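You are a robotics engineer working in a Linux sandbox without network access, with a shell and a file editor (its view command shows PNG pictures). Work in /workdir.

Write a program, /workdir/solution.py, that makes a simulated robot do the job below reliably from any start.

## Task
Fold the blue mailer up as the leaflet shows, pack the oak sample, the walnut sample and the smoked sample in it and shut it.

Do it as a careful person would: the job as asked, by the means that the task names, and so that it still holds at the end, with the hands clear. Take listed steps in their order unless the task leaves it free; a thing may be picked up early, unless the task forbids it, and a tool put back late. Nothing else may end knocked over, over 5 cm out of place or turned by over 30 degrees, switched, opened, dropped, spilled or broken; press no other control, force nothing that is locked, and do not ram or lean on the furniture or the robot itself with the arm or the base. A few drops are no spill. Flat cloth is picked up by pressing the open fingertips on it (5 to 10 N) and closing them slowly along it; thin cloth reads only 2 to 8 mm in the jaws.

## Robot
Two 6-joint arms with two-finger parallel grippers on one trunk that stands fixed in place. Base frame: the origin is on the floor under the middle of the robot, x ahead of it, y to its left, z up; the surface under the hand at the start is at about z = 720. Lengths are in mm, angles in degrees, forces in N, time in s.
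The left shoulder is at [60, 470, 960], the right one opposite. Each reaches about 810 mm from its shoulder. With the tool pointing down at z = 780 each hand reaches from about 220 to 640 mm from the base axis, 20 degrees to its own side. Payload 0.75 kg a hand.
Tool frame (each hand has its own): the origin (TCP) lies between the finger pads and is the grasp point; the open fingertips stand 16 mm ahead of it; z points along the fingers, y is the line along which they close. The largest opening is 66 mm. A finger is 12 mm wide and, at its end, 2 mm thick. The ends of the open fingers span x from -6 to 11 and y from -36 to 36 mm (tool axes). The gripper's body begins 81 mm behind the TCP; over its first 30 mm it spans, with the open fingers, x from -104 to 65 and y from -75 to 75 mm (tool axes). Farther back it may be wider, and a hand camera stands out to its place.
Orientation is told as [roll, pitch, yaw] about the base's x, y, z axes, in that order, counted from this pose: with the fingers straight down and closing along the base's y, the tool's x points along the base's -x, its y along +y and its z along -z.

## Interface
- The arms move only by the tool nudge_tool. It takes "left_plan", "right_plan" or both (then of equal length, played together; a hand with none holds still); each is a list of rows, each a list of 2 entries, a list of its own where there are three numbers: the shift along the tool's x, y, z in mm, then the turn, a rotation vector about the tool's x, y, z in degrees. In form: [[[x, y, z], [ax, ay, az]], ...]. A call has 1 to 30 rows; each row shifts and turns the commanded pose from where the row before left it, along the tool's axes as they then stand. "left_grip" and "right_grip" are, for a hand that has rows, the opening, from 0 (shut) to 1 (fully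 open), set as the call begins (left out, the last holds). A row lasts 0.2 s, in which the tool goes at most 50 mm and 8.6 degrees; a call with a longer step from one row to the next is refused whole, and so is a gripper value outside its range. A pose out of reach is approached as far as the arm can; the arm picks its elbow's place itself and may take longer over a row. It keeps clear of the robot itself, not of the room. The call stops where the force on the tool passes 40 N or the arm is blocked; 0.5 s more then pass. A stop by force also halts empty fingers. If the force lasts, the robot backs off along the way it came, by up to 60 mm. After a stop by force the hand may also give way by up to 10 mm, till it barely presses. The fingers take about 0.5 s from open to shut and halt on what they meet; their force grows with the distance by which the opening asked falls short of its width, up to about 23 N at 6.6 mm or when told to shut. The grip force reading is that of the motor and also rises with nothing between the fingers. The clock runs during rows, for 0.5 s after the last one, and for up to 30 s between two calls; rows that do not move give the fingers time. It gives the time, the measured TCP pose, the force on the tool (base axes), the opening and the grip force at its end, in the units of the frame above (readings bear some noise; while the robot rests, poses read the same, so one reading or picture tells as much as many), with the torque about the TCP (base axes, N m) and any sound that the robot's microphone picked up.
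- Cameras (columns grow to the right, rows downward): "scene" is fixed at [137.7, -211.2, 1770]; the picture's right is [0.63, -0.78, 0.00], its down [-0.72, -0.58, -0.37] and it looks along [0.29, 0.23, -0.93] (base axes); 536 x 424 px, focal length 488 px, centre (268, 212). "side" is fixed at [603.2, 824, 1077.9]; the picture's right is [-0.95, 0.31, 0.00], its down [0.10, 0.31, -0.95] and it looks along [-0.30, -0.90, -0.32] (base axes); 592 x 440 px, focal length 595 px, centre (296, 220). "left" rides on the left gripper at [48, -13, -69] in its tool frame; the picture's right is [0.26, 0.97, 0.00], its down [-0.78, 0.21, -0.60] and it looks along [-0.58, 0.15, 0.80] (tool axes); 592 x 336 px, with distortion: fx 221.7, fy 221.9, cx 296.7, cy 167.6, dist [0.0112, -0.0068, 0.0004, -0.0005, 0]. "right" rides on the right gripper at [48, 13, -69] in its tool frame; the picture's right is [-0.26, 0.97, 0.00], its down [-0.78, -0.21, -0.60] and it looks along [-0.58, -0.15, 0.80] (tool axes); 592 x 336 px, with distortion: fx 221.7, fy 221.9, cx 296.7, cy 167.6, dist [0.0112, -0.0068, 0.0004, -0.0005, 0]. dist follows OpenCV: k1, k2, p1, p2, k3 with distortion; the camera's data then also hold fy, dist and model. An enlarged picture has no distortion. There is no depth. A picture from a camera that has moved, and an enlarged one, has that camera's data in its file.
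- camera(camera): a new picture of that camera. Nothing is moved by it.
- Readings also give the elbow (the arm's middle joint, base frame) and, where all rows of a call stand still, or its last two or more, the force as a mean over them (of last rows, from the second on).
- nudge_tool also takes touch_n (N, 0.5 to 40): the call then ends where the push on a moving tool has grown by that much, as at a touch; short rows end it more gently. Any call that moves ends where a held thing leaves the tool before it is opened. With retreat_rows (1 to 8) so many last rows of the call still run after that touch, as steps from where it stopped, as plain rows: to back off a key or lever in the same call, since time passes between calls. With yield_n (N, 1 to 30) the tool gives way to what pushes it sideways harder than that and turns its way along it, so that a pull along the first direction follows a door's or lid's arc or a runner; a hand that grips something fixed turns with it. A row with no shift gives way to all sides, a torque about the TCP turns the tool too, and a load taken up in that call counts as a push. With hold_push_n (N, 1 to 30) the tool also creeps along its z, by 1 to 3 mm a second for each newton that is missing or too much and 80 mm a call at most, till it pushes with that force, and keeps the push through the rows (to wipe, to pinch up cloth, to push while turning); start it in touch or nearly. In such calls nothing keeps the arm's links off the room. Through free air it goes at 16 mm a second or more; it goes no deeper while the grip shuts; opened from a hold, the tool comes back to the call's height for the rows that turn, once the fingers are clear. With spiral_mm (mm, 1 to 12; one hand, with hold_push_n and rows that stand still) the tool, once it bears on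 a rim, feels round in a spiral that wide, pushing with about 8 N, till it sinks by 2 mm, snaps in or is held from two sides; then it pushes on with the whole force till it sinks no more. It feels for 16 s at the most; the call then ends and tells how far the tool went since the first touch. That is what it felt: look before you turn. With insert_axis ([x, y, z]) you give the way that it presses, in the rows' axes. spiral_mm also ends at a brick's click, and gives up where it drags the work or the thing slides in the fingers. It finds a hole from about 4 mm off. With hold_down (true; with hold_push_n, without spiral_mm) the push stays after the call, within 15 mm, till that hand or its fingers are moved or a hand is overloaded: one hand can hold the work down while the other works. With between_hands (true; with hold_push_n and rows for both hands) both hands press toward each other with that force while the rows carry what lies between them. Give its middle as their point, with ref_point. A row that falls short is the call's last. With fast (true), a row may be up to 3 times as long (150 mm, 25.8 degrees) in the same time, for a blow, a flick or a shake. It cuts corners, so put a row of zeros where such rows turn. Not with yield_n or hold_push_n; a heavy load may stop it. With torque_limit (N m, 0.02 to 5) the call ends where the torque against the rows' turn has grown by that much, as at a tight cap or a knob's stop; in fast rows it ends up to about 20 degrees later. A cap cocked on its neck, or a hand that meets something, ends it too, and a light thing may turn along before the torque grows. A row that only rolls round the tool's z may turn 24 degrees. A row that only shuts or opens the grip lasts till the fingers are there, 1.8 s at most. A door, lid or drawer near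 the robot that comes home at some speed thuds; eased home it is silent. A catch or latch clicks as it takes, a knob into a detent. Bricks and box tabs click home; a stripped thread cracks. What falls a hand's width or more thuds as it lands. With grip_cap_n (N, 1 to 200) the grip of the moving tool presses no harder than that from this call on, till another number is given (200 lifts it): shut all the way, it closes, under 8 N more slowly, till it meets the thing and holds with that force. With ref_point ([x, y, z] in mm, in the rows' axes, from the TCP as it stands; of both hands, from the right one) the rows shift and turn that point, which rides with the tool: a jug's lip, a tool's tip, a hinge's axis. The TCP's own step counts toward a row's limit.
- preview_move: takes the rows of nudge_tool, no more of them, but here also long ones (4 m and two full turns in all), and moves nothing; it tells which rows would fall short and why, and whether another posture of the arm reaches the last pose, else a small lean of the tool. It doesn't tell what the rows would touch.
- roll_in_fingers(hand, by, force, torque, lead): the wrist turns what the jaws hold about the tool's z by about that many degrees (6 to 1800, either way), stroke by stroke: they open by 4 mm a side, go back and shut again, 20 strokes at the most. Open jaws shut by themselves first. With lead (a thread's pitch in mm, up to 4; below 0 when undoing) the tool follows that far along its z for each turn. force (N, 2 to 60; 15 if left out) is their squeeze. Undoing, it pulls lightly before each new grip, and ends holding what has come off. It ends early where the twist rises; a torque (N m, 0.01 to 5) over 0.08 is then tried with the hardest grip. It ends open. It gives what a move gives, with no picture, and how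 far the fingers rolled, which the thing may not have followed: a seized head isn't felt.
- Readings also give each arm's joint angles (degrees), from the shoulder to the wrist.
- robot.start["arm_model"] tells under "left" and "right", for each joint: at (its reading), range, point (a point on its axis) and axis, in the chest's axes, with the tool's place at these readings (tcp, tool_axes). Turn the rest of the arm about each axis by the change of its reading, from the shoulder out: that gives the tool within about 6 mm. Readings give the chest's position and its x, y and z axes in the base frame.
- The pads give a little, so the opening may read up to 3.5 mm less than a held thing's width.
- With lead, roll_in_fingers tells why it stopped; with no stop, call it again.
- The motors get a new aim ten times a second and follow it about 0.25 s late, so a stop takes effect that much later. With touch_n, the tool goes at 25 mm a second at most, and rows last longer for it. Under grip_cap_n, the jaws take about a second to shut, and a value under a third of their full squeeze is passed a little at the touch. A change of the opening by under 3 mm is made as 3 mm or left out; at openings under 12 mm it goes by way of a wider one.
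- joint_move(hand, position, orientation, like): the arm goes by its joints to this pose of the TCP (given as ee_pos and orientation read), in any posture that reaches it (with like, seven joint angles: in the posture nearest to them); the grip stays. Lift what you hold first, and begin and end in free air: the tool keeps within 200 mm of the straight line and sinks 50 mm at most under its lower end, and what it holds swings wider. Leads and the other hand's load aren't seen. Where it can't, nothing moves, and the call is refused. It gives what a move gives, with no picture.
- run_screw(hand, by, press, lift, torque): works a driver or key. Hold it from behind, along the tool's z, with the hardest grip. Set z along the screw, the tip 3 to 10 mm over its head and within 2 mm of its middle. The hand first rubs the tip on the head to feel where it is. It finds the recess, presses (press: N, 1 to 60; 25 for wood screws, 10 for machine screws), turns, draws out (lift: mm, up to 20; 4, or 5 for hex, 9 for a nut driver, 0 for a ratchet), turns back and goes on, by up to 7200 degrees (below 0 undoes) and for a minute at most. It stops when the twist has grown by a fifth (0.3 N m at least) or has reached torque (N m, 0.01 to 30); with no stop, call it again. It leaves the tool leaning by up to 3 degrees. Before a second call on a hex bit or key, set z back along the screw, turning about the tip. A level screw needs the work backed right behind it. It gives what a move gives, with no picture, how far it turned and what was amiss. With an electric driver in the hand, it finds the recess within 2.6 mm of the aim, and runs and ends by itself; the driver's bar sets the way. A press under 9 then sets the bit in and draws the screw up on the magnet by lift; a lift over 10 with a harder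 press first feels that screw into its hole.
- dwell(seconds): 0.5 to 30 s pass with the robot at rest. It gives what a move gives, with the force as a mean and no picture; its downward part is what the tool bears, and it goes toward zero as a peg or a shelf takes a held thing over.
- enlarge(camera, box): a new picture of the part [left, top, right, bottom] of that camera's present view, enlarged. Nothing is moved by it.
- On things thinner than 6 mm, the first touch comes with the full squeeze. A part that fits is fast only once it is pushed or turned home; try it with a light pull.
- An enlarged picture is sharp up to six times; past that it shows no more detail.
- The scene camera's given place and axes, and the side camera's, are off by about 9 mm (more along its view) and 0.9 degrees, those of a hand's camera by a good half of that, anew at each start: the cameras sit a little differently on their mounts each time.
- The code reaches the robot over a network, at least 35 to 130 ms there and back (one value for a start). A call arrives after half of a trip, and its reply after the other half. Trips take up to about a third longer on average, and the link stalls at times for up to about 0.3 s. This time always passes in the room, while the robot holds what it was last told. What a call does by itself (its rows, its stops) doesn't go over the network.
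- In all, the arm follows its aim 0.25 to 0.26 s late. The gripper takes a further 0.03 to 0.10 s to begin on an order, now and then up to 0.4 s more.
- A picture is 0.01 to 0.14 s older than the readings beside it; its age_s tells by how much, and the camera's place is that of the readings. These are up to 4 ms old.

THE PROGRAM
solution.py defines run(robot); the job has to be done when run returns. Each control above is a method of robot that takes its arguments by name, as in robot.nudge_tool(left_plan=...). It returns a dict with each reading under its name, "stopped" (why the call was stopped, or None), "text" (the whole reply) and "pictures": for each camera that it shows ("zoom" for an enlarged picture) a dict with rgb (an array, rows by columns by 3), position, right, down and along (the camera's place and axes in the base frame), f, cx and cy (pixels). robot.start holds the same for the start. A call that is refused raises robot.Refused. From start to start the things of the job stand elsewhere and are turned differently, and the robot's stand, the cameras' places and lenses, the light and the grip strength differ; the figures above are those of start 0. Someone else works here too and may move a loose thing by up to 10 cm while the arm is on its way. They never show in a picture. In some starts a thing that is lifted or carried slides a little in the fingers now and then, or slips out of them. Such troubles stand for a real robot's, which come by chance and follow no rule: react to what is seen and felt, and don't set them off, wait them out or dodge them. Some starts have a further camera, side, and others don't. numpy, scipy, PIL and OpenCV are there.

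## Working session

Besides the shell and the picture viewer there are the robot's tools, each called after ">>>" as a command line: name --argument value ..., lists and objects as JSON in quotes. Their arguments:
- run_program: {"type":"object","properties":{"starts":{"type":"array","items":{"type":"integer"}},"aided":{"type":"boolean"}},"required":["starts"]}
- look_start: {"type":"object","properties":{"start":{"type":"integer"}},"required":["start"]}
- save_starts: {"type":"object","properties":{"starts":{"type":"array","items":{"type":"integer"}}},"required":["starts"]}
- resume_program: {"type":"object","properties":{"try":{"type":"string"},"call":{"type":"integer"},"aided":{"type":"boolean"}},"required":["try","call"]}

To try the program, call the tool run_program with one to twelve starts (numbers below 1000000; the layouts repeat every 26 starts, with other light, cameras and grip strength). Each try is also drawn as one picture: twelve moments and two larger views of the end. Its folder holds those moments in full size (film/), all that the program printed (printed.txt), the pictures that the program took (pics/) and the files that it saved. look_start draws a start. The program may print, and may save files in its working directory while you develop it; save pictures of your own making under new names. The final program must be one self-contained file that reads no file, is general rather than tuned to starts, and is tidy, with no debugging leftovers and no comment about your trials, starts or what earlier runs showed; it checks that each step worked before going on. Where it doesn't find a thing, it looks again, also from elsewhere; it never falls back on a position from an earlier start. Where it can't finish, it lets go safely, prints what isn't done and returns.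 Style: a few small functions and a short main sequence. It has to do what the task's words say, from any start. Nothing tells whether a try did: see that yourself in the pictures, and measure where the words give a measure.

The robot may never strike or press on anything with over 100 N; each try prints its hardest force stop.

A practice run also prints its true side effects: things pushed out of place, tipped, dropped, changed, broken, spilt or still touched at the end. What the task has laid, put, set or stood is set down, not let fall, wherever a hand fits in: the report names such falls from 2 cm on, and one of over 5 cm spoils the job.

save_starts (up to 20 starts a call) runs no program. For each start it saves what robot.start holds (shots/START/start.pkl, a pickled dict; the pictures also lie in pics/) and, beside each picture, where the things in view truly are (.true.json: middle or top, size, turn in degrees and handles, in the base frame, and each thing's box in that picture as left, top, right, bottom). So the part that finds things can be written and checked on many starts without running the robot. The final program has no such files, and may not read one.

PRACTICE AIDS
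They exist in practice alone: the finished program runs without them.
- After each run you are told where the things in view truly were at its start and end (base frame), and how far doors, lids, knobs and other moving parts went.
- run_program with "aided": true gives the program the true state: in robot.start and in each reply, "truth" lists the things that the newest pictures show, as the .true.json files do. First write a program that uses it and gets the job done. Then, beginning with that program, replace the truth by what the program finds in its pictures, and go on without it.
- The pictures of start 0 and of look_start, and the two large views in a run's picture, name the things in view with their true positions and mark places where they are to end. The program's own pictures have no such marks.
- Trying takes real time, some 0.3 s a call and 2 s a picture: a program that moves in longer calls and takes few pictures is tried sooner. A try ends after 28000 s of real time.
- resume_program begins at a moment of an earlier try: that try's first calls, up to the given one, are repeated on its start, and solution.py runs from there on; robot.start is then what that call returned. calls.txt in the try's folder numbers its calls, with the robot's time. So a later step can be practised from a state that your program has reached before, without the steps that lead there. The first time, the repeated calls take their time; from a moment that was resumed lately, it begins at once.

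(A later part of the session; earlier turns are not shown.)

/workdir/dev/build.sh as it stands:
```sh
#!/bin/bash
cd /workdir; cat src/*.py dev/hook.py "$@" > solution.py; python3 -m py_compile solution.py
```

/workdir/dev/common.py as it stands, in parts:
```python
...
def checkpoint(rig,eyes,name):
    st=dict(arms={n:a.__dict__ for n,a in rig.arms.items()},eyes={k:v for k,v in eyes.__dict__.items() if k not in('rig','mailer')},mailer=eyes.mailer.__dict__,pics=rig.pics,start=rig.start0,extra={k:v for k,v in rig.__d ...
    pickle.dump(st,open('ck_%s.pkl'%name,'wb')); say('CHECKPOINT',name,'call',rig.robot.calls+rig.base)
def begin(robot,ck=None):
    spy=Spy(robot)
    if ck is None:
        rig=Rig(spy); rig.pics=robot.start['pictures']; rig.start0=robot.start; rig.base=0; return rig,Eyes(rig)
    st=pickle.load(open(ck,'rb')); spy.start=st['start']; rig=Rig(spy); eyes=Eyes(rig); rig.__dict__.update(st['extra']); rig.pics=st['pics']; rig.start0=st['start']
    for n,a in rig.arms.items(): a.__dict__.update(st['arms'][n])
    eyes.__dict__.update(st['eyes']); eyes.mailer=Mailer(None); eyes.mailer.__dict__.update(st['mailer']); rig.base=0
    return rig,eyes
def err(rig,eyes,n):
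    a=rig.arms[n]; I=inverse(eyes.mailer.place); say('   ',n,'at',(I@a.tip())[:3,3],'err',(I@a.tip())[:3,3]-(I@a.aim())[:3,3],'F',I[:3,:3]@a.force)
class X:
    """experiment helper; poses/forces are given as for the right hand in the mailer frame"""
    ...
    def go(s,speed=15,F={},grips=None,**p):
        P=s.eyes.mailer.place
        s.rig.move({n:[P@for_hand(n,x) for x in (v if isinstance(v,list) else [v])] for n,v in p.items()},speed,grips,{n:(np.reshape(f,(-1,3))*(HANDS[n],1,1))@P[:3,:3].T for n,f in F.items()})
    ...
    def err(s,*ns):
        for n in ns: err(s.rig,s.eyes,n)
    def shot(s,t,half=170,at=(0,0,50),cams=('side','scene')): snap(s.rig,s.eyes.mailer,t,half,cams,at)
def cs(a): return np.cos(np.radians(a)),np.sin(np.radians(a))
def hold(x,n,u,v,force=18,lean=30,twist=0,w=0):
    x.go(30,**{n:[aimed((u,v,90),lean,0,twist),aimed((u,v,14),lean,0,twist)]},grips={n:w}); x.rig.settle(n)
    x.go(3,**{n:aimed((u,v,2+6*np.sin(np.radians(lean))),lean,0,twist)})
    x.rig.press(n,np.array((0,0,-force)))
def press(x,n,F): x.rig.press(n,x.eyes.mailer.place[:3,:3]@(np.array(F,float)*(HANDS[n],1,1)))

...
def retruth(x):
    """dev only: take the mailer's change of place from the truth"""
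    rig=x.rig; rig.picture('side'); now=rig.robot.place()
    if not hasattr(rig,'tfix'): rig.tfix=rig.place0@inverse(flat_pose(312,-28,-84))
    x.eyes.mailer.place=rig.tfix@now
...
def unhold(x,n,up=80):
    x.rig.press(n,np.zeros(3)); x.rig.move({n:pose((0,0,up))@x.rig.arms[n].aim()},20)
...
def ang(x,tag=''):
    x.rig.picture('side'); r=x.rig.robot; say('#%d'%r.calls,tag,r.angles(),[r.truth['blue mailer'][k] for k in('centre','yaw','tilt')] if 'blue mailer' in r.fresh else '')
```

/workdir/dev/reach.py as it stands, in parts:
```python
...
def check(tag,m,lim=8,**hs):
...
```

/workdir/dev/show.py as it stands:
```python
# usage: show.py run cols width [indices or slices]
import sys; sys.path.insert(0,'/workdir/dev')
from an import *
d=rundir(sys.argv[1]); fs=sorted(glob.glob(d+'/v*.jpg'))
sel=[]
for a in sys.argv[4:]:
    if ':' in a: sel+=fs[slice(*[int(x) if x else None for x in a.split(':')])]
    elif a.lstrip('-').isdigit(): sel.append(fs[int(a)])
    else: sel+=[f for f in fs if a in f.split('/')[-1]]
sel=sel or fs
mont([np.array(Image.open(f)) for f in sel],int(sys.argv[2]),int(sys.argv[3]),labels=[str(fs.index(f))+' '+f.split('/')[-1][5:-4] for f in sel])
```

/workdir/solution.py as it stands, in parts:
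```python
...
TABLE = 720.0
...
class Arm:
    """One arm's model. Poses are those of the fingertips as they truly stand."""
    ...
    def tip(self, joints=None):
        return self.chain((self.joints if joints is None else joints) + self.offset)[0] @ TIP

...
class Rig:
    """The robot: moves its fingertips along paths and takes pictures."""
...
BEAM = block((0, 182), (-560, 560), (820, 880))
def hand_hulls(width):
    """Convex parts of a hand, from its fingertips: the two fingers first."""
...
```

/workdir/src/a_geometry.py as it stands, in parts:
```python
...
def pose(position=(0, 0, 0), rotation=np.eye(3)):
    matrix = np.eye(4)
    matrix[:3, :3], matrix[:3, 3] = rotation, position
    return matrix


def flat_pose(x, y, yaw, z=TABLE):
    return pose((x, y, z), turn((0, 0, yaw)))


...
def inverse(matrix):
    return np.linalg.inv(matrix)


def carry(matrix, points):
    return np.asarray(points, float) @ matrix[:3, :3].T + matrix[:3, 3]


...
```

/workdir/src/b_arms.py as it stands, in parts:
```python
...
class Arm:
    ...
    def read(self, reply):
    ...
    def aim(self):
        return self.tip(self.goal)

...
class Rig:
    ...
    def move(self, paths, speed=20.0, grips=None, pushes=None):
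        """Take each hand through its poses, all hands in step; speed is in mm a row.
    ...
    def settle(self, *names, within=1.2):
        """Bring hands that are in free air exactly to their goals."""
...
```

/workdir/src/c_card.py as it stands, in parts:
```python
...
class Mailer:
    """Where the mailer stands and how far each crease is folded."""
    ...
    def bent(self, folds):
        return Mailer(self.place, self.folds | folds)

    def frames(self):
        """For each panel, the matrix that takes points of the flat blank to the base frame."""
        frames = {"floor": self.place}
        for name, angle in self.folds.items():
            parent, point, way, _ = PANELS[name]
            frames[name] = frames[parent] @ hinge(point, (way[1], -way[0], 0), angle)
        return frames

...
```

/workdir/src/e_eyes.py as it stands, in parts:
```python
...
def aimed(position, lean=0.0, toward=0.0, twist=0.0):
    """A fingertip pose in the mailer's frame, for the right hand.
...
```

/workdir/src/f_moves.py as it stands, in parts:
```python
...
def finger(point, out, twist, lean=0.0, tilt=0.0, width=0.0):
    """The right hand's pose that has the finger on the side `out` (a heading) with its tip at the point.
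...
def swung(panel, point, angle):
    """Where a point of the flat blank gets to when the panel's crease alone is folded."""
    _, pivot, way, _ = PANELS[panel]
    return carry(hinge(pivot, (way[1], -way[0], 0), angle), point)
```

```bash
cd /workdir
cat dev/e8.py | head -20; cat > /tmp/r1.py <<'EOF'
exec(open('/workdir/dev/reach.py').read())
pl=flat_pose(388,0,-90)
H=(aimed((170,0,3),20,0,0),60)
for a in (20,33,50,70,90,110,125,140):
    m=Mailer(pl,dict(front=79,back=max(33,min(a,133)),lid=max(0,a-133)*1.5))
    p=finger(swung('back',(102,178,-1),a),90,0,10,25,50)
    check('back%d'%a,m,right=(p,50),left=H)
def earpose(panel,wall,e,m,s=38,r=22,lean=50,yaw=35):
    sv=1 if 'back' in panel else -1
    F=m.bent({panel:e}).frames()[panel]; p=carry(inverse(m.place)@F,(85+s,sv*(51.5+r),-5))
    y=-sv*(-10+(yaw+10)*e/150)
    return aimed(p,lean,y,y)
H=(aimed((45,0,5),35,0,0),0)
for panel in('right front ear','right back ear'):
  for e in(-20,0,30,60,90,120,150):
    m=Mailer(pl,{'front':79,'back':78,'right front ear':90*('back' in panel),panel:max(e,0)})
    check(panel+str(e),m,right=(earpose(panel,0,e,m),0),left=H)
EOF
python3 /tmp/r1.py
```

```text
def run(robot):
    rig,eyes=begin(robot,'/workdir/runs/009_start25/ck_cal.pkl'); x=X(rig,eyes); n='right'
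    for a in rig.arms.values(): a.push=np.zeros(3)
    a=rig.arms[n]
    def probe(amp):
        base=a.command.copy()
        for j in range(6):
            for s in(1,-1,0):
                c=base.copy(); c[j]+=s*amp[j]; st=inverse(a.chain(a.command)[0])@a.chain(c)[0]; a.command=c
                rig.send({n:[[st[:3,3].tolist(),turn_vector(st).tolist()]]+[[[0,0,0],[0,0,0]]]*3},{})
    x.go(30,right=[aimed((260,-20,90),0,0,-60),aimed((260,-20,12),0,0,-60)],grips={n:0}); rig.settle(n)
    x.go(3,right=aimed((260,-20,0),0,0,-60)); rig.press(n,np.array((0,0,-15.)))
    probe([1,.6,.6,1,1,2])
    x.go(10,right=aimed((260,-20,60),0,0,-60),F={n:(0,0,0)})
    probe([1,1.5,1.5,1.5,1.5,2])
back20 | right [ 29  63  43  28  72 -67] | f--right wing 2 | f+-right wing 2 | left [ 35  36 108  35  29 -85] | f--left inner -2 | f+-left inner -2 | hands D405/D405 118
back33 | right [ 30  57  49  28  71 -67] | f--right wing -1 | left [ 35  36 108  35  29 -85] | f--left inner -2 | f+-left inner -2 | hands D405/D405 123
back50 | right [ 31  49  59  28  69 -66] | f--right wing -5 | left [ 35  36 108  35  29 -85] | f--left inner -2 | f+-left inner -2 | hands D405/D405 131
back70 | right [ 33  41  71  29  65 -66] | f--right wing -3 | left [ 35  36 108  35  29 -85] | f--left inner -2 | f+-left inner -2 | hands D405/D405 145
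back90 | right [ 36  33  83  30  60 -66] | f--right wing 1 | left [ 35  36 108  35  29 -85] | f--left inner -2 | f+-left inner -2 | hands D405/D405 146
back110 | right [ 39  28  93  32  54 -66] | f--right wing 1 | left [ 35  36 108  35  29 -85] | f--left inner -2 | f+-left inner -2 | D405-left wing -1 | hands D405/D405 133
back125 | right [ 42  26 100  34  49 -68] | f--right wing 1 | left [ 35  36 108  35  29 -85] | f--left inner -2 | f+-left inner -2 | hands D405/D405 126
back140 | right [ 44  26 106  37  43 -70] | f--right wing -1 | left [ 35  36 108  35  29 -85] | f--left inner -2 | f+-left inner -2 | hands D405/D405 118
right front ear-20 | right [  43   35  133  142   40 -170] | f--right front ear 2 | left [ 43  45  95  61  29 -99] | f--floor -1 | f+-floor -1 | rail-lid 2 | rail-left wing -7 | hands D405/D405 124
right front ear0 | right [  38   35  129  126   39 -164] | f--right front ear -4 | f+-right front ear 2 | left [ 43  45  95  61  29 -99] | f--floor -1 | f+-floor -1 | rail-lid 2 | rail-left wing -7 | hands D405/D405 128
right front ear30 | right [  33   37  122  104   41 -152] | f--right front ear -2 | f+-right front ear 2 | left [ 43  45  95  61  29 -99] | f--floor -1 | f+-floor -1 | rail-lid 2 | rail-left wing -7 | hands D405/D405 125
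right front ear60 | right [  31   40  112   87   45 -142] | f--right front ear 0 | f+-right front ear 1 | left [ 43  45  95  61  29 -99] | f--floor -1 | f+-floor -1 | rail-lid 2 | rail-left wing -7 | hands D405/D405 112
right front ear90 | right [  32   43  102   74   50 -134] | f--right front ear 1 | f+-right front ear 1 | rail-right wing 1 | left [ 43  45  95  61  29 -99] | f--floor -1 | f+-floor -1 | rail-lid 2 | rail-left wing -7 | hands D405/D405 91
right front ear120 | right [  34   47   92   66   56 -130] | f--right front ear 2 | f+-right front ear 1 | rail-right wing -12 | left [ 43  45  95  61  29 -99] | f--floor -1 | f+-floor -1 | rail-lid 2 | rail-left wing -7 | hands D405/D405 67
right front ear150 | right [  36   51   85   60   62 -128] | f--right front ear 2 | f+-right front ear 1 | rail-lid -4 | rail-right wing -12 | cam-right back ear 4 | left [ 43  45  95  61  29 -99] | f--floor -1 | f+-floor -1 | rail-lid 2 | rail-left wing -7 | hands D405/D405 52
right back ear-20 | right [  23   53   82   63   58 -125] | f+-right back ear 2 | left [ 43  45  95  61  29 -99] | f--floor -1 | f+-floor -1 | rail-lid 2 | rail-left wing -7 | hands D405/D405 123
right back ear0 | right [  24   49   91   70   52 -128] | f--right back ear 1 | f+-right back ear -5 | left [ 43  45  95  61  29 -99] | f--floor -1 | f+-floor -1 | rail-lid 2 | rail-left wing -7 | hands D405/D405 128
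right back ear30 | right [  26   44  103   83   44 -134] | f--right back ear 2 | f+-right back ear -2 | left [ 43  45  95  61  29 -99] | f--floor -1 | f+-floor -1 | rail-lid 2 | rail-left wing -7 | hands D405/D405 125
right back ear60 | right [  31   40  110  100   37 -141] | f--right back ear 1 | f+-right back ear 0 | left [ 43  45  95  61  29 -99] | f--floor -1 | f+-floor -1 | rail-lid 2 | rail-left wing -7 | hands D405/D405 112
right back ear90 | right [  37   39  114  119   31 -148] | f--right back ear 1 | f+-right back ear 1 | left [ 43  45  95  61  29 -99] | f--floor -1 | f+-floor -1 | rail-lid 2 | rail-left wing -7 | hands D405/D405 92
right back ear120 | right [  42   39  114  139   26 -157] | f--right back ear 1 | f+-right front ear 4 | f+-right back ear 2 | left [ 43  45  95  61  29 -99] | f--floor -1 | f+-floor -1 | rail-lid 2 | rail-left wing -7 | hands D405/D405 67
right back ear150 | right [ 47  40 110 -18 -21  12] | f--right back ear 2 | f+-right front ear -9 | f+-right back ear 2 | left [ 43  45  95  61  29 -99] | f--floor -1 | f+-floor -1 | rail-lid 2 | rail-left wing -7 | hands D405/D405 52
```

```bash
cd /workdir; cat >> dev/common.py <<'EOF'
def earpose(panel,e,m,s=38,r=22,lean=45):
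    sv=1 if 'back' in panel else -1
    F=m.bent({panel:e}).frames()[panel]; p=carry(inverse(m.place)@F,(85+s,sv*(51.5+r),-5))
    y=np.interp(e,(0,150),(5,-30) if sv>0 else (-10,10))
    return aimed(p,lean,y,y), (inverse(m.place)@F)[:3,2]
EOF
cat > /tmp/r1.py <<'EOF'
exec(open('/workdir/dev/reach.py').read())
exec('def earpose'+open('/workdir/dev/common.py').read().split('def earpose')[1])
pl=flat_pose(388,0,-90)
H=(aimed((30,0,8),30,-25,-15),40)
for panel in('right front ear','right back ear'):
  for e in(-20,0,60,120,150):
    m=Mailer(pl,{'front':79,'back':78,'right front ear':90*('back' in panel),panel:max(e,0)})
    check(panel+str(e),m,right=(earpose(panel,e,m)[0],0),left=H)
EOF
python3 /tmp/r1.py
cat > dev/e13.py <<'EOF'
@safe
def run(robot):
    rig,eyes=begin(robot,'/workdir/runs/023_start25/ck_b.pkl'); x=X(rig,eyes); retruth(x)
    rig.move({'right':pose((-20,0,70))@rig.arms['right'].aim()},20)
    unhold(x,'left',90); hold(x,'left',180,0,14,30,w=60); retruth(x)
    g=lambda a: finger(swung('back',(102,178,-1),a),90,0,10,25,50)
    x.go(30,right=[aimed((200,0,130),25),pose((70,0,0))@g(17)],grips={'right':50}); x.go(10,right=g(17)); x.shot('under')
    def arc(a0,a1,f=1.5):
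        A=np.linspace(a0,a1,int(abs(a1-a0)/10)+2)[1:]
        x.go(15,right=[g(a) for a in A],F={'right':[(0,-f*cs(a)[1],f*cs(a)[0]) for a in A]})
    arc(17,90); x.shot('90',cams=('side',)); arc(90,138); rig.robot.dwell(seconds=7); x.err('right'); x.shot('138',cams=('side',))
    arc(138,65,0); x.go(20,right=pose((80,0,0))@g(65)); x.shot('rel')
    unhold(x,'left',90); retruth(x)
    p=lambda z: aimed((30,0,z),30,-25,-15)
    x.go(30,left=[aimed((170,-10,110),30,-25,-15),p(100),p(14)],grips={'left':40}); rig.settle('left'); x.go(3,left=p(8)); press(x,'left',(0,0,-12)); retruth(x)
    checkpoint(rig,eyes,'a')
    eyes.mailer.folds.update(front=79,back=78); m=eyes.mailer
    for panel in('right front ear','right back ear'):
        g=lambda e: earpose(panel,e,m)[0]
        x.go(30,right=[aimed((200,0,100),45),pose((70,0,20))@g(-25)],grips={'right':0}); x.go(10,right=g(-25))
        def arc(a0,a1,f=1.5):
            A=np.linspace(a0,a1,int(abs(a1-a0)/15)+2)[1:]
            x.go(6,right=[g(a) for a in A],F={'right':[f*earpose(panel,a,m)[1] for a in A]})
        a=-25
        for b in(45,100,155):
            arc(a,b); a=b; x.err('right'); x.shot('ear%d'%b,100,(70,0,40),('side',))
        rig.robot.dwell(seconds=6); ang(x,'held')
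        arc(155,70,0); x.go(15,right=pose((70,0,20))@g(70)); x.shot('rel',100,(70,0,40),('side',))
    checkpoint(rig,eyes,'b')
EOF
dev/build.sh dev/common.py dev/e13.py
```

```text
right front ear-20 | right [  42   33  129  125   32 -159] | f--right front ear 1 | left [ 51  43  96  30  14 -52] | f--floor 0 | f--front -10 | f--left front ear 2 | f+-floor 4 | cam-left front ear 4 | hands D405/D405 79
right front ear0 | right [  40   33  128  121   32 -157] | f--right front ear -5 | f+-right front ear 1 | left [ 51  43  96  30  14 -52] | f--floor 0 | f--front -10 | f--left front ear 2 | f+-floor 4 | cam-left front ear 4 | hands D405/D405 82
right front ear60 | right [  35   36  117   95   34 -139] | f--right front ear -0 | f+-right front ear 1 | left [ 51  43  96  30  14 -52] | f--floor 0 | f--front -10 | f--left front ear 2 | f+-floor 4 | cam-left front ear 4 | hands D405/D405 73
right front ear120 | right [  38   40  106   81   38 -128] | f--right front ear 2 | f+-right front ear 1 | left [ 51  43  96  30  14 -52] | f--floor 0 | f--front -10 | f--left front ear 2 | f+-floor 4 | cam-left front ear 4 | hands D405/D405 48
right front ear150 | right [  40   41  103   78   39 -126] | f--right front ear 3 | f+-right front ear 1 | left [ 51  43  96  30  14 -52] | f--floor 0 | f--front -10 | f--left front ear 2 | f+-floor 4 | cam-left front ear 4 | hands D405/D405 34
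right back ear-20 | right [  26   48   90   67   46 -120] | f+-right back ear -1 | left [ 51  43  96  30  14 -52] | f--floor 0 | f--front -10 | f--left front ear 2 | f+-floor 4 | cam-left front ear 4 | hands D405/D405 81
right back ear0 | right [  26   46   94   69   45 -122] | f--right back ear 1 | f+-right back ear -5 | left [ 51  43  96  30  14 -52] | f--floor 0 | f--front -10 | f--left front ear 2 | f+-floor 4 | cam-left front ear 4 | hands D405/D405 85
right back ear60 | right [  33   39  109   92   32 -131] | f--right back ear 1 | f+-right back ear -0 | left [ 51  43  96  30  14 -52] | f--floor 0 | f--front -10 | f--left front ear 2 | f+-floor 4 | cam-left front ear 4 | hands D405/D405 67
right back ear120 | right [  42   38  110  120   20 -140] | f--right back ear 1 | f+-right front ear 5 | f+-right back ear 1 | left [ 51  43  96  30  14 -52] | f--floor 0 | f--front -10 | f--left front ear 2 | f+-floor 4 | cam-left front ear 4 | hands D405/D405 39
right back ear150 | right [  45   40  107  135   15 -146] | f--right back ear 1 | f+-right front ear -4 | f+-right back ear 2 | rail-right wing 5 | left [ 51  43  96  30  14 -52] | f--floor 0 | f--front -10 | f--left front ear 2 | f+-floor 4 | cam-left front ear 4 | hands D405/D405 29
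```

>>> resume_program --try "023_start25" --call 187 --aided true

```text
start 25: the program ran to its end; ended at 462 s after 11 calls; force stops 0; side effects: post box left inner is still touched; picture: runs/024_start25/film.png
truly, at the start (base frame, mm): blue mailer middle [312.0, -28.0, 721.0], turned -84.0 degrees; oak sample middle [549.0, 376.0, 728.0], turned 162.0 degrees; blue mailer inside top [316.0, -27.0, 723.0], turned -84.0 degrees; walnut sample middle [514.0, 273.0, 728.0], turned 127.0 degrees; smoked sample middle [447.0, -216.0, 728.0], turned -90.0 degrees; blue mailer right outer wall middle [324.0, -146.0, 721.0], turned to -0.0 degrees (shut 90.0, open 0.0); blue mailer back wall middle [393.0, -19.0, 721.0], turned to -0.0 degrees (shut 90.0, open 0.0); blue mailer right back ear middle [403.0, -126.0, 721.0], turned to 0.0 degrees (shut 90.0, open 0.0); blue mailer right wall top middle [327.0, -180.0, 721.0], turned to -0.0 degrees (shut 90.0, open 0.0); blue mailer front wall middle [230.0, -36.0, 721.0], turned to 0.0 degrees (shut 90.0, open 0.0); blue mailer right front ear middle [242.0, -143.0, 721.0], turned to -0.0 degrees (shut 90.0, open 0.0); blue mailer right inner wall middle [330.0, -212.0, 721.0], turned to -0.0 degrees (shut 90.0, open 0.0); blue mailer lid middle [473.0, -11.0, 721.0], turned to -0.0 degrees (shut 90.0, open 0.0); blue mailer right lid wing middle [483.0, -110.0, 721.0], turned to 0.0 degrees (shut 90.0, open 0.0); blue mailer left inner wall middle [293.0, 157.0, 721.0], turned to -0.0 degrees (shut 90.0, open 0.0); blue mailer left back ear middle [381.0, 87.0, 721.0], turned to 0.0 degrees (shut 90.0, open 0.0)
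truly, at the end (base frame, mm): blue mailer middle [391.0, -8.0, 722.0], turned -86.0 degrees; oak sample middle [549.0, 376.0, 728.0], turned 162.0 degrees; blue mailer inside top [395.0, -8.0, 723.0], turned -86.0 degrees; walnut sample middle [514.0, 273.0, 728.0], turned 127.0 degrees; smoked sample middle [471.0, -216.0, 728.0], turned -89.0 degrees; blue mailer left inner wall middle [379.0, 177.0, 721.0], turned to 0.2 degrees (shut 90.0, open 0.0); blue mailer left wall top middle [381.0, 144.0, 721.0], turned to -0.2 degrees (shut 90.0, open 0.0); blue mailer left outer wall middle [384.0, 111.0, 721.0], turned to -0.0 degrees (shut 90.0, open 0.0); blue mailer right lid wing middle [542.0, -98.0, 781.0], turned to 0.9 degrees (shut 90.0, open 0.0); blue mailer left front ear middle [327.0, 95.0, 750.0], turned to 0.0 degrees (shut 90.0, open 0.0); blue mailer right back ear middle [474.0, -111.0, 737.0], turned to -0.0 degrees (shut 90.0, open 0.0); blue mailer left back ear middle [460.0, 104.0, 737.0], turned to -0.0 degrees (shut 90.0, open 0.0); blue mailer right inner wall middle [403.0, -194.0, 722.0], turned to 0.2 degrees (shut 90.0, open 0.0); blue mailer right wall top middle [401.0, -161.0, 722.0], turned to 0.2 degrees (shut 90.0, open 0.0); blue mailer right outer wall middle [399.0, -127.0, 722.0], turned to 0.1 degrees (shut 90.0, open 0.0); blue mailer left lid wing middle [530.0, 100.0, 781.0], turned to -0.1 degrees (shut 90.0, open 0.0)
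truly, parts that move: blue mailer right outer wall turns from 90 (shut) to 0 (open) degrees: -0 at the start, -0 to 0.5 on the way, 0.1 at the end; blue mailer back wall turns from 90 (shut) to 0 (open) degrees: -0 at the start, -0 to 32.7 on the way, 32.6 at the end; blue mailer right back ear turns from 90 (shut) to 0 (open) degrees: 0 at the start, 0 to 0 on the way, -0 at the end; blue mailer right wall top turns from 90 (shut) to 0 (open) degrees: -0 at the start, -0 to 0.3 on the way, 0.2 at the end; blue mailer front wall turns from 90 (shut) to 0 (open) degrees: 0 at the start, 0 to 133.1 on the way, 78.9 at the end; blue mailer right front ear turns from 90 (shut) to 0 (open) degrees: -0 at the start, -0.2 to -0 on the way, -0.2 at the end; blue mailer right inner wall turns from 90 (shut) to 0 (open) degrees: -0 at the start, -0 to 0.2 on the way, 0.2 at the end; blue mailer lid turns from 90 (shut) to 0 (open) degrees: -0 at the start, -0.3 to 0.2 on the way, -0.3 at the end
TROUBLE the right hand cannot reach [553. -90. 763.]
```

```bash
cd /workdir; cat runs/024_start25/log.txt | cut -c1-220; python3 dev/show.py 024 4 450
```

```text
TROUBLE the right hand cannot reach [553. -90. 763.]Traceback (most recent call last):
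  File "/workdir/dev/show.py", line 11, in <module>
    mont([np.array(Image.open(f)) for f in sel],int(sys.argv[2]),int(sys.argv[3]),labels=[str(fs.index(f))+' '+f.split('/')[-1][5:-4] for f in sel])
    ~~~~^^^^^^^^^^^^^^^^^^^^^^^^^^^^^^^^^^^^^^^^^^^^^^^^^^^^^^^^^^^^^^^^^^^^^^^^^^^^^^^^^^^^^^^^^^^^^^^^^^^^^^^^^^^^^^^^^^^^^^^^^^^^^^^^^^^^^^^^^^^^
  File "/workdir/dev/an.py", line 13, in mont
    w=w or ims[0].shape[1]; h=max(int(i.shape[0]*w/i.shape[1]) for i in ims); T=[]
                              ~~~^^^^^^^^^^^^^^^^^^^^^^^^^^^^^^^^^^^^^^^^^^^
ValueError: max() iterable argument is empty
```

View /workdir/dev/a.png

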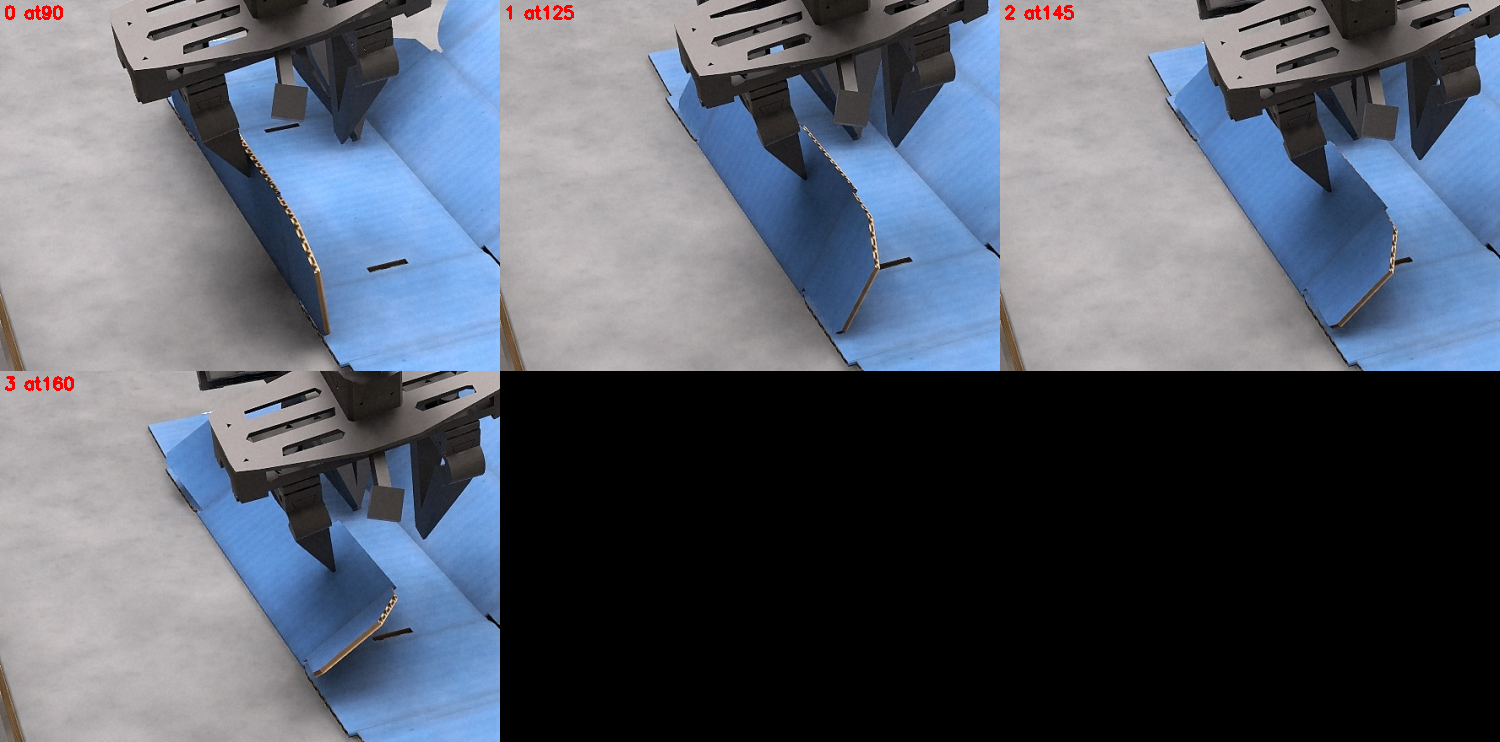

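```bash
cd /workdir; cat > dev/dry.py <<'EOF'
# dry run of solution.py (dev experiment build): ideal arms, no pictures. Reports reach, wrist angle and clearances per move.
import sys,os,pickle,numpy as np
os.makedirs('/tmp/dry',exist_ok=True); os.chdir('/tmp/dry')
G={}; exec(open('/workdir/solution.py').read(),G); globals().update({k:v for k,v in G.items() if not k.startswith('__')})
from scipy.spatial import ConvexHull
PART=['f-','f+','rail','body','D405','cam']
def dense(h):
    s=np.linspace(0,1,5)[:,None,None,None]; return np.unique((h[:,None]*s+h*(1-s)).reshape(-1,3).round(1),axis=0)
_H={}
def prep(w):
    w=round(w)
    if w not in _H: _H[w]=[(dense(h),ConvexHull(h).equations) for h in hand_hulls(w)]
    return _H[w]
BE=(dense(BEAM),ConvexHull(BEAM).equations)
def d2(A,TA,B,TB):
    M=inverse(TA)@TB
    return min((carry(M,B[0])@A[1][:,:3].T+A[1][:,3]).max(1).min(),(carry(inverse(M),A[0])@B[1][:,:3].T+B[1][:,3]).max(1).min())
class Fake:
    class Refused(Exception): pass
    start={}
    def __getattr__(s,k): return lambda **kw: {'text':'','stopped':None}
import traceback
_row=Arm.row_to
def row_to(s,j,p):
    s.__dict__.setdefault('trk',[]).append(j); return _row(s,j,p)
Arm.row_to=row_to
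def send(rig,rows,grips):
    for n,w in grips.items(): rig.arms[n].width=w
    tr={n:a.__dict__.pop('trk',[]) or [a.goal] for n,a in rig.arms.items()}; N=max(map(len,tr.values())); w={}
    def note(k,v,t=''):
        if v<w.get(k,(1e9,))[0]: w[k]=(v,t)
    for i in sorted(set(list(range(0,N,2))+[N-1])):
        T={}
        for n,a in rig.arms.items():
            j=tr[n][min(i,len(tr[n])-1)]; T[n]=a.tip(j)
            if n in rows:
                note('q5',abs(j[4]),n); note('elbow',j[2],n)
                for p,h in zip(PART,prep(a.width)):
                    if p[0]!='f': note('table',carry(T[n],h[0])[:,2].min()-TABLE,n+p)
                    note('beam',d2(BE,np.eye(4),h,T[n]),n+p)
        if np.linalg.norm(T['left'][:3,3]-T['right'][:3,3])<330:
            for p,h in zip(PART,prep(rig.arms['left'].width)):
                for q,g in zip(PART,prep(rig.arms['right'].width)): note('hands',d2(h,T['left'],g,T['right']),p+'/'+q)
    lim=dict(q5=13,elbow=24,table=10,beam=15,hands=28); bad=['%s %.0f %s'%(k,*v) for k,v in w.items() if v[0]<lim[k]]
    if bad: print(where(),'; '.join(bad))
    for a in rig.arms.values(): a.joints=a.goal.copy()
_L=open('/workdir/solution.py').read().split('\n')
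def where():
    f=[x for x in traceback.extract_stack() if x.filename=='<string>']; f=max(f,key=lambda x:x.lineno if 'fn(robot)' not in _L[x.lineno-1] else 0)
    return 'L%d[%s]'%(f.lineno,_L[f.lineno-1].strip()[:45])
Rig.send=send; Rig.take=lambda s,r:None; Rig.picture=lambda *a,**k:None
for k in('snap','retruth','ang','checkpoint','say','err'): G[k]=lambda *a,**k:None
_mv=Rig.move
def mv(s,*a,**k):
    try: _mv(s,*a,**k)
    except Trouble as e: print(where(),e); raise
Rig.move=mv
G['run'](Fake()); print('dry done')
EOF
python3 - <<'EOF'
s=open('/workdir/dev/e13.py').read()
s=s.replace("g=lambda a: finger(swung('back',(102,178,-1),a),90,0,10,25,50)","g=lambda a: aimed(swung('back',(108,168,-6),a),45,0,0)")
s=s.replace("pose((70,0,0))@g(17)],grips={'right':50})","pose((70,0,20))@g(17)],grips={'right':0})")
s=s.replace("aimed((30,0,z),30,-25,-15)","aimed((40,8,z),35,-15,-5)").replace("grips={'left':40}","grips={'left':30}").replace("p(8)","p(6)").replace("aimed((170,-10,110),30,-25,-15)","aimed((170,0,110),35,-15,-5)")
open('/workdir/dev/e13.py','w').write(s)
EOF
dev/build.sh dev/common.py dev/e13.py; time python3 dev/dry.py
```

```text
dry done
real	0m1.272s
user	0m1.353s
sys	0m0.075s
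```

>>> resume_program --try "023_start25" --call 187 --aided true

```text
start 25: the program ran to its end; ended at 542 s after 61 calls; force stops 0; side effects: post box is still touched; picture: runs/025_start25/film.png
truly, at the start (base frame, mm): blue mailer middle [312.0, -28.0, 721.0], turned -84.0 degrees; oak sample middle [549.0, 376.0, 728.0], turned 162.0 degrees; blue mailer inside top [316.0, -27.0, 723.0], turned -84.0 degrees; walnut sample middle [514.0, 273.0, 728.0], turned 127.0 degrees; smoked sample middle [447.0, -216.0, 728.0], turned -90.0 degrees; blue mailer right outer wall middle [324.0, -146.0, 721.0], turned to -0.0 degrees (shut 90.0, open 0.0); blue mailer back wall middle [393.0, -19.0, 721.0], turned to -0.0 degrees (shut 90.0, open 0.0); blue mailer right back ear middle [403.0, -126.0, 721.0], turned to 0.0 degrees (shut 90.0, open 0.0); blue mailer right wall top middle [327.0, -180.0, 721.0], turned to -0.0 degrees (shut 90.0, open 0.0); blue mailer front wall middle [230.0, -36.0, 721.0], turned to 0.0 degrees (shut 90.0, open 0.0); blue mailer right front ear middle [242.0, -143.0, 721.0], turned to -0.0 degrees (shut 90.0, open 0.0); blue mailer right inner wall middle [330.0, -212.0, 721.0], turned to -0.0 degrees (shut 90.0, open 0.0); blue mailer lid middle [473.0, -11.0, 721.0], turned to -0.0 degrees (shut 90.0, open 0.0); blue mailer right lid wing middle [483.0, -110.0, 721.0], turned to 0.0 degrees (shut 90.0, open 0.0); blue mailer left inner wall middle [293.0, 157.0, 721.0], turned to -0.0 degrees (shut 90.0, open 0.0); blue mailer left back ear middle [381.0, 87.0, 721.0], turned to 0.0 degrees (shut 90.0, open 0.0)
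truly, at the end (base frame, mm): blue mailer middle [392.0, -8.0, 721.0], turned -85.0 degrees; oak sample middle [549.0, 376.0, 728.0], turned 162.0 degrees; blue mailer inside top [396.0, -7.0, 723.0], turned -85.0 degrees; walnut sample middle [514.0, 273.0, 728.0], turned 127.0 degrees; smoked sample middle [475.0, -215.0, 728.0], turned -89.0 degrees; blue mailer right inner wall middle [407.0, -193.0, 722.0], turned to 0.1 degrees (shut 90.0, open 0.0); blue mailer right wall top middle [405.0, -160.0, 722.0], turned to 0.3 degrees (shut 90.0, open 0.0); blue mailer left outer wall middle [383.0, 111.0, 722.0], turned to 0.1 degrees (shut 90.0, open 0.0); blue mailer front wall middle [331.0, -13.0, 750.0], turned to 69.8 degrees (shut 90.0, open 0.0); blue mailer back wall middle [471.0, -1.0, 735.0], turned to 26.0 degrees (shut 90.0, open 0.0); blue mailer right outer wall middle [402.0, -126.0, 722.0], turned to 0.2 degrees (shut 90.0, open 0.0); blue mailer left front ear middle [322.0, 94.0, 749.0], turned to 0.0 degrees (shut 90.0, open 0.0); blue mailer left back ear middle [461.0, 106.0, 734.0], turned to -0.1 degrees (shut 90.0, open 0.0); blue mailer right back ear middle [479.0, -109.0, 734.0], turned to -1.5 degrees (shut 90.0, open 0.0); blue mailer left wall top middle [380.0, 145.0, 722.0], turned to -0.2 degrees (shut 90.0, open 0.0); blue mailer right front ear middle [359.0, -95.0, 757.0], turned to 90.9 degrees (shut 90.0, open 0.0)
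truly, parts that move: blue mailer right outer wall turns from 90 (shut) to 0 (open) degrees: -0 at the start, -0 to 0.2 on the way, 0.2 at the end; blue mailer back wall turns from 90 (shut) to 0 (open) degrees: -0 at the start, -0 to 34.1 on the way, 26 at the end; blue mailer right back ear turns from 90 (shut) to 0 (open) degrees: 0 at the start, -1.8 to 0 on the way, -1.5 at the end; blue mailer right wall top turns from 90 (shut) to 0 (open) degrees: -0 at the start, -0 to 0.3 on the way, 0.3 at the end; blue mailer front wall turns from 90 (shut) to 0 (open) degrees: 0 at the start, 0 to 87 on the way, 69.8 at the end; blue mailer right front ear turns from 90 (shut) to 0 (open) degrees: -0 at the start, -0.2 to 154.3 on the way, 90.9 at the end; blue mailer right inner wall turns from 90 (shut) to 0 (open) degrees: -0 at the start, -0 to 0.2 on the way, 0.1 at the end; blue mailer lid turns from 90 (shut) to 0 (open) degrees: -0 at the start, -0.3 to 0.2 on the way, 0.2 at the end
```

```bash
cd /workdir; cat runs/025_start25/log.txt | cut -c1-220; python3 dev/show.py 025 4 450
```

```text
#14 under bw=29.8 low=1.2 lid=-0.3 rlw=-2.1 box [[391.0, -8.0, 723.0], -86.0, 1]
#16 90 liw=0.5 lwt=-0.5 rlw=0.8 box [[391.0, -8.0, 721.0], -86.0, 0]
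    right at [108.1 -36.6  81.3] err [ 0.1 -6.5 -3.7] F [-0.6  2.   3.2]
#19 138 fw=78.8 liw=0.5 lwt=-0.5 box [[391.0, -8.0, 722.0], -86.0, 0]
#23 rel liw=0.5 lwt=-0.5 rlw=0.7 box [[391.0, -8.0, 721.0], -86.0, 0]
CHECKPOINT a call 35
    right at [114.5 -35.4  27.4] err [-2.  -1.6  0.1] F [ 4.  -8.6  3.3]
#39 ear45 bw=34.0 fw=87.0 rfe=40.0 box [[392.0, -9.0, 721.0], -86.0, 0]
    right at [ 82.2 -21.1  30.6] err [-2.6 -3.2  0.2] F [ 5.1 -6.6  3.7]
#41 ear100 bw=34.0 fw=76.2 rfe=102.4 box [[392.0, -9.0, 721.0], -86.0, 0]
    right at [ 50.3 -39.4  26.8] err [-3.  -5.3 -0.4] F [ 4.4 -5.1  5.1]
#43 ear155 bw=34.0 fw=69.8 rfe=154.1 box [[392.0, -9.0, 721.0], -86.0, 0]
#45 held bw=34.0 fw=69.8 rfe=154.3 [[392.0, -9.0, 721.0], -86.0, 0]
#48 rel bw=34.0 fw=69.8 rfe=90.9 box [[391.0, -9.0, 721.0], -86.0, 0]
    right at [111.5  27.9  25.4] err [-5.  -6.4 -2.2] F [-2.6  8.  -5.8]
#52 ear45 bw=26.0 fw=69.8 rbe=-1.5 rfe=90.9 rwt=0.3 box [[392.0, -8.0, 721.0], -85.0, 0]
    right at [81.9 15.6 30.9] err [-2.9 -2.8 -0.2] F [-3.2  7.4 -6.4]
#54 ear100 bw=26.0 fw=69.8 rbe=-1.5 rfe=90.9 rwt=0.3 box [[392.0, -8.0, 721.0], -85.0, 0]
    right at [55.1 38.1 27.8] err [1.8 3.4 0.2] F [ 5.8 -5.6  3.9]
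#56 ear155 bw=26.0 fw=69.8 rbe=-1.5 rfe=90.9 rlw=0.7 rwt=0.3 box [[392.0, -8.0, 721.0], -85.0, 0]
#58 held bw=26.0 fw=69.8 rbe=-1.5 rfe=90.9 rlw=0.7 rwt=0.3 [[392.0, -8.0, 721.0], -85.0, 0]
#61 rel bw=26.0 fw=69.8 rbe=-1.5 rfe=90.9 rwt=0.3 box [[392.0, -8.0, 721.0], -85.0, 0]
CHECKPOINT b call 61
```

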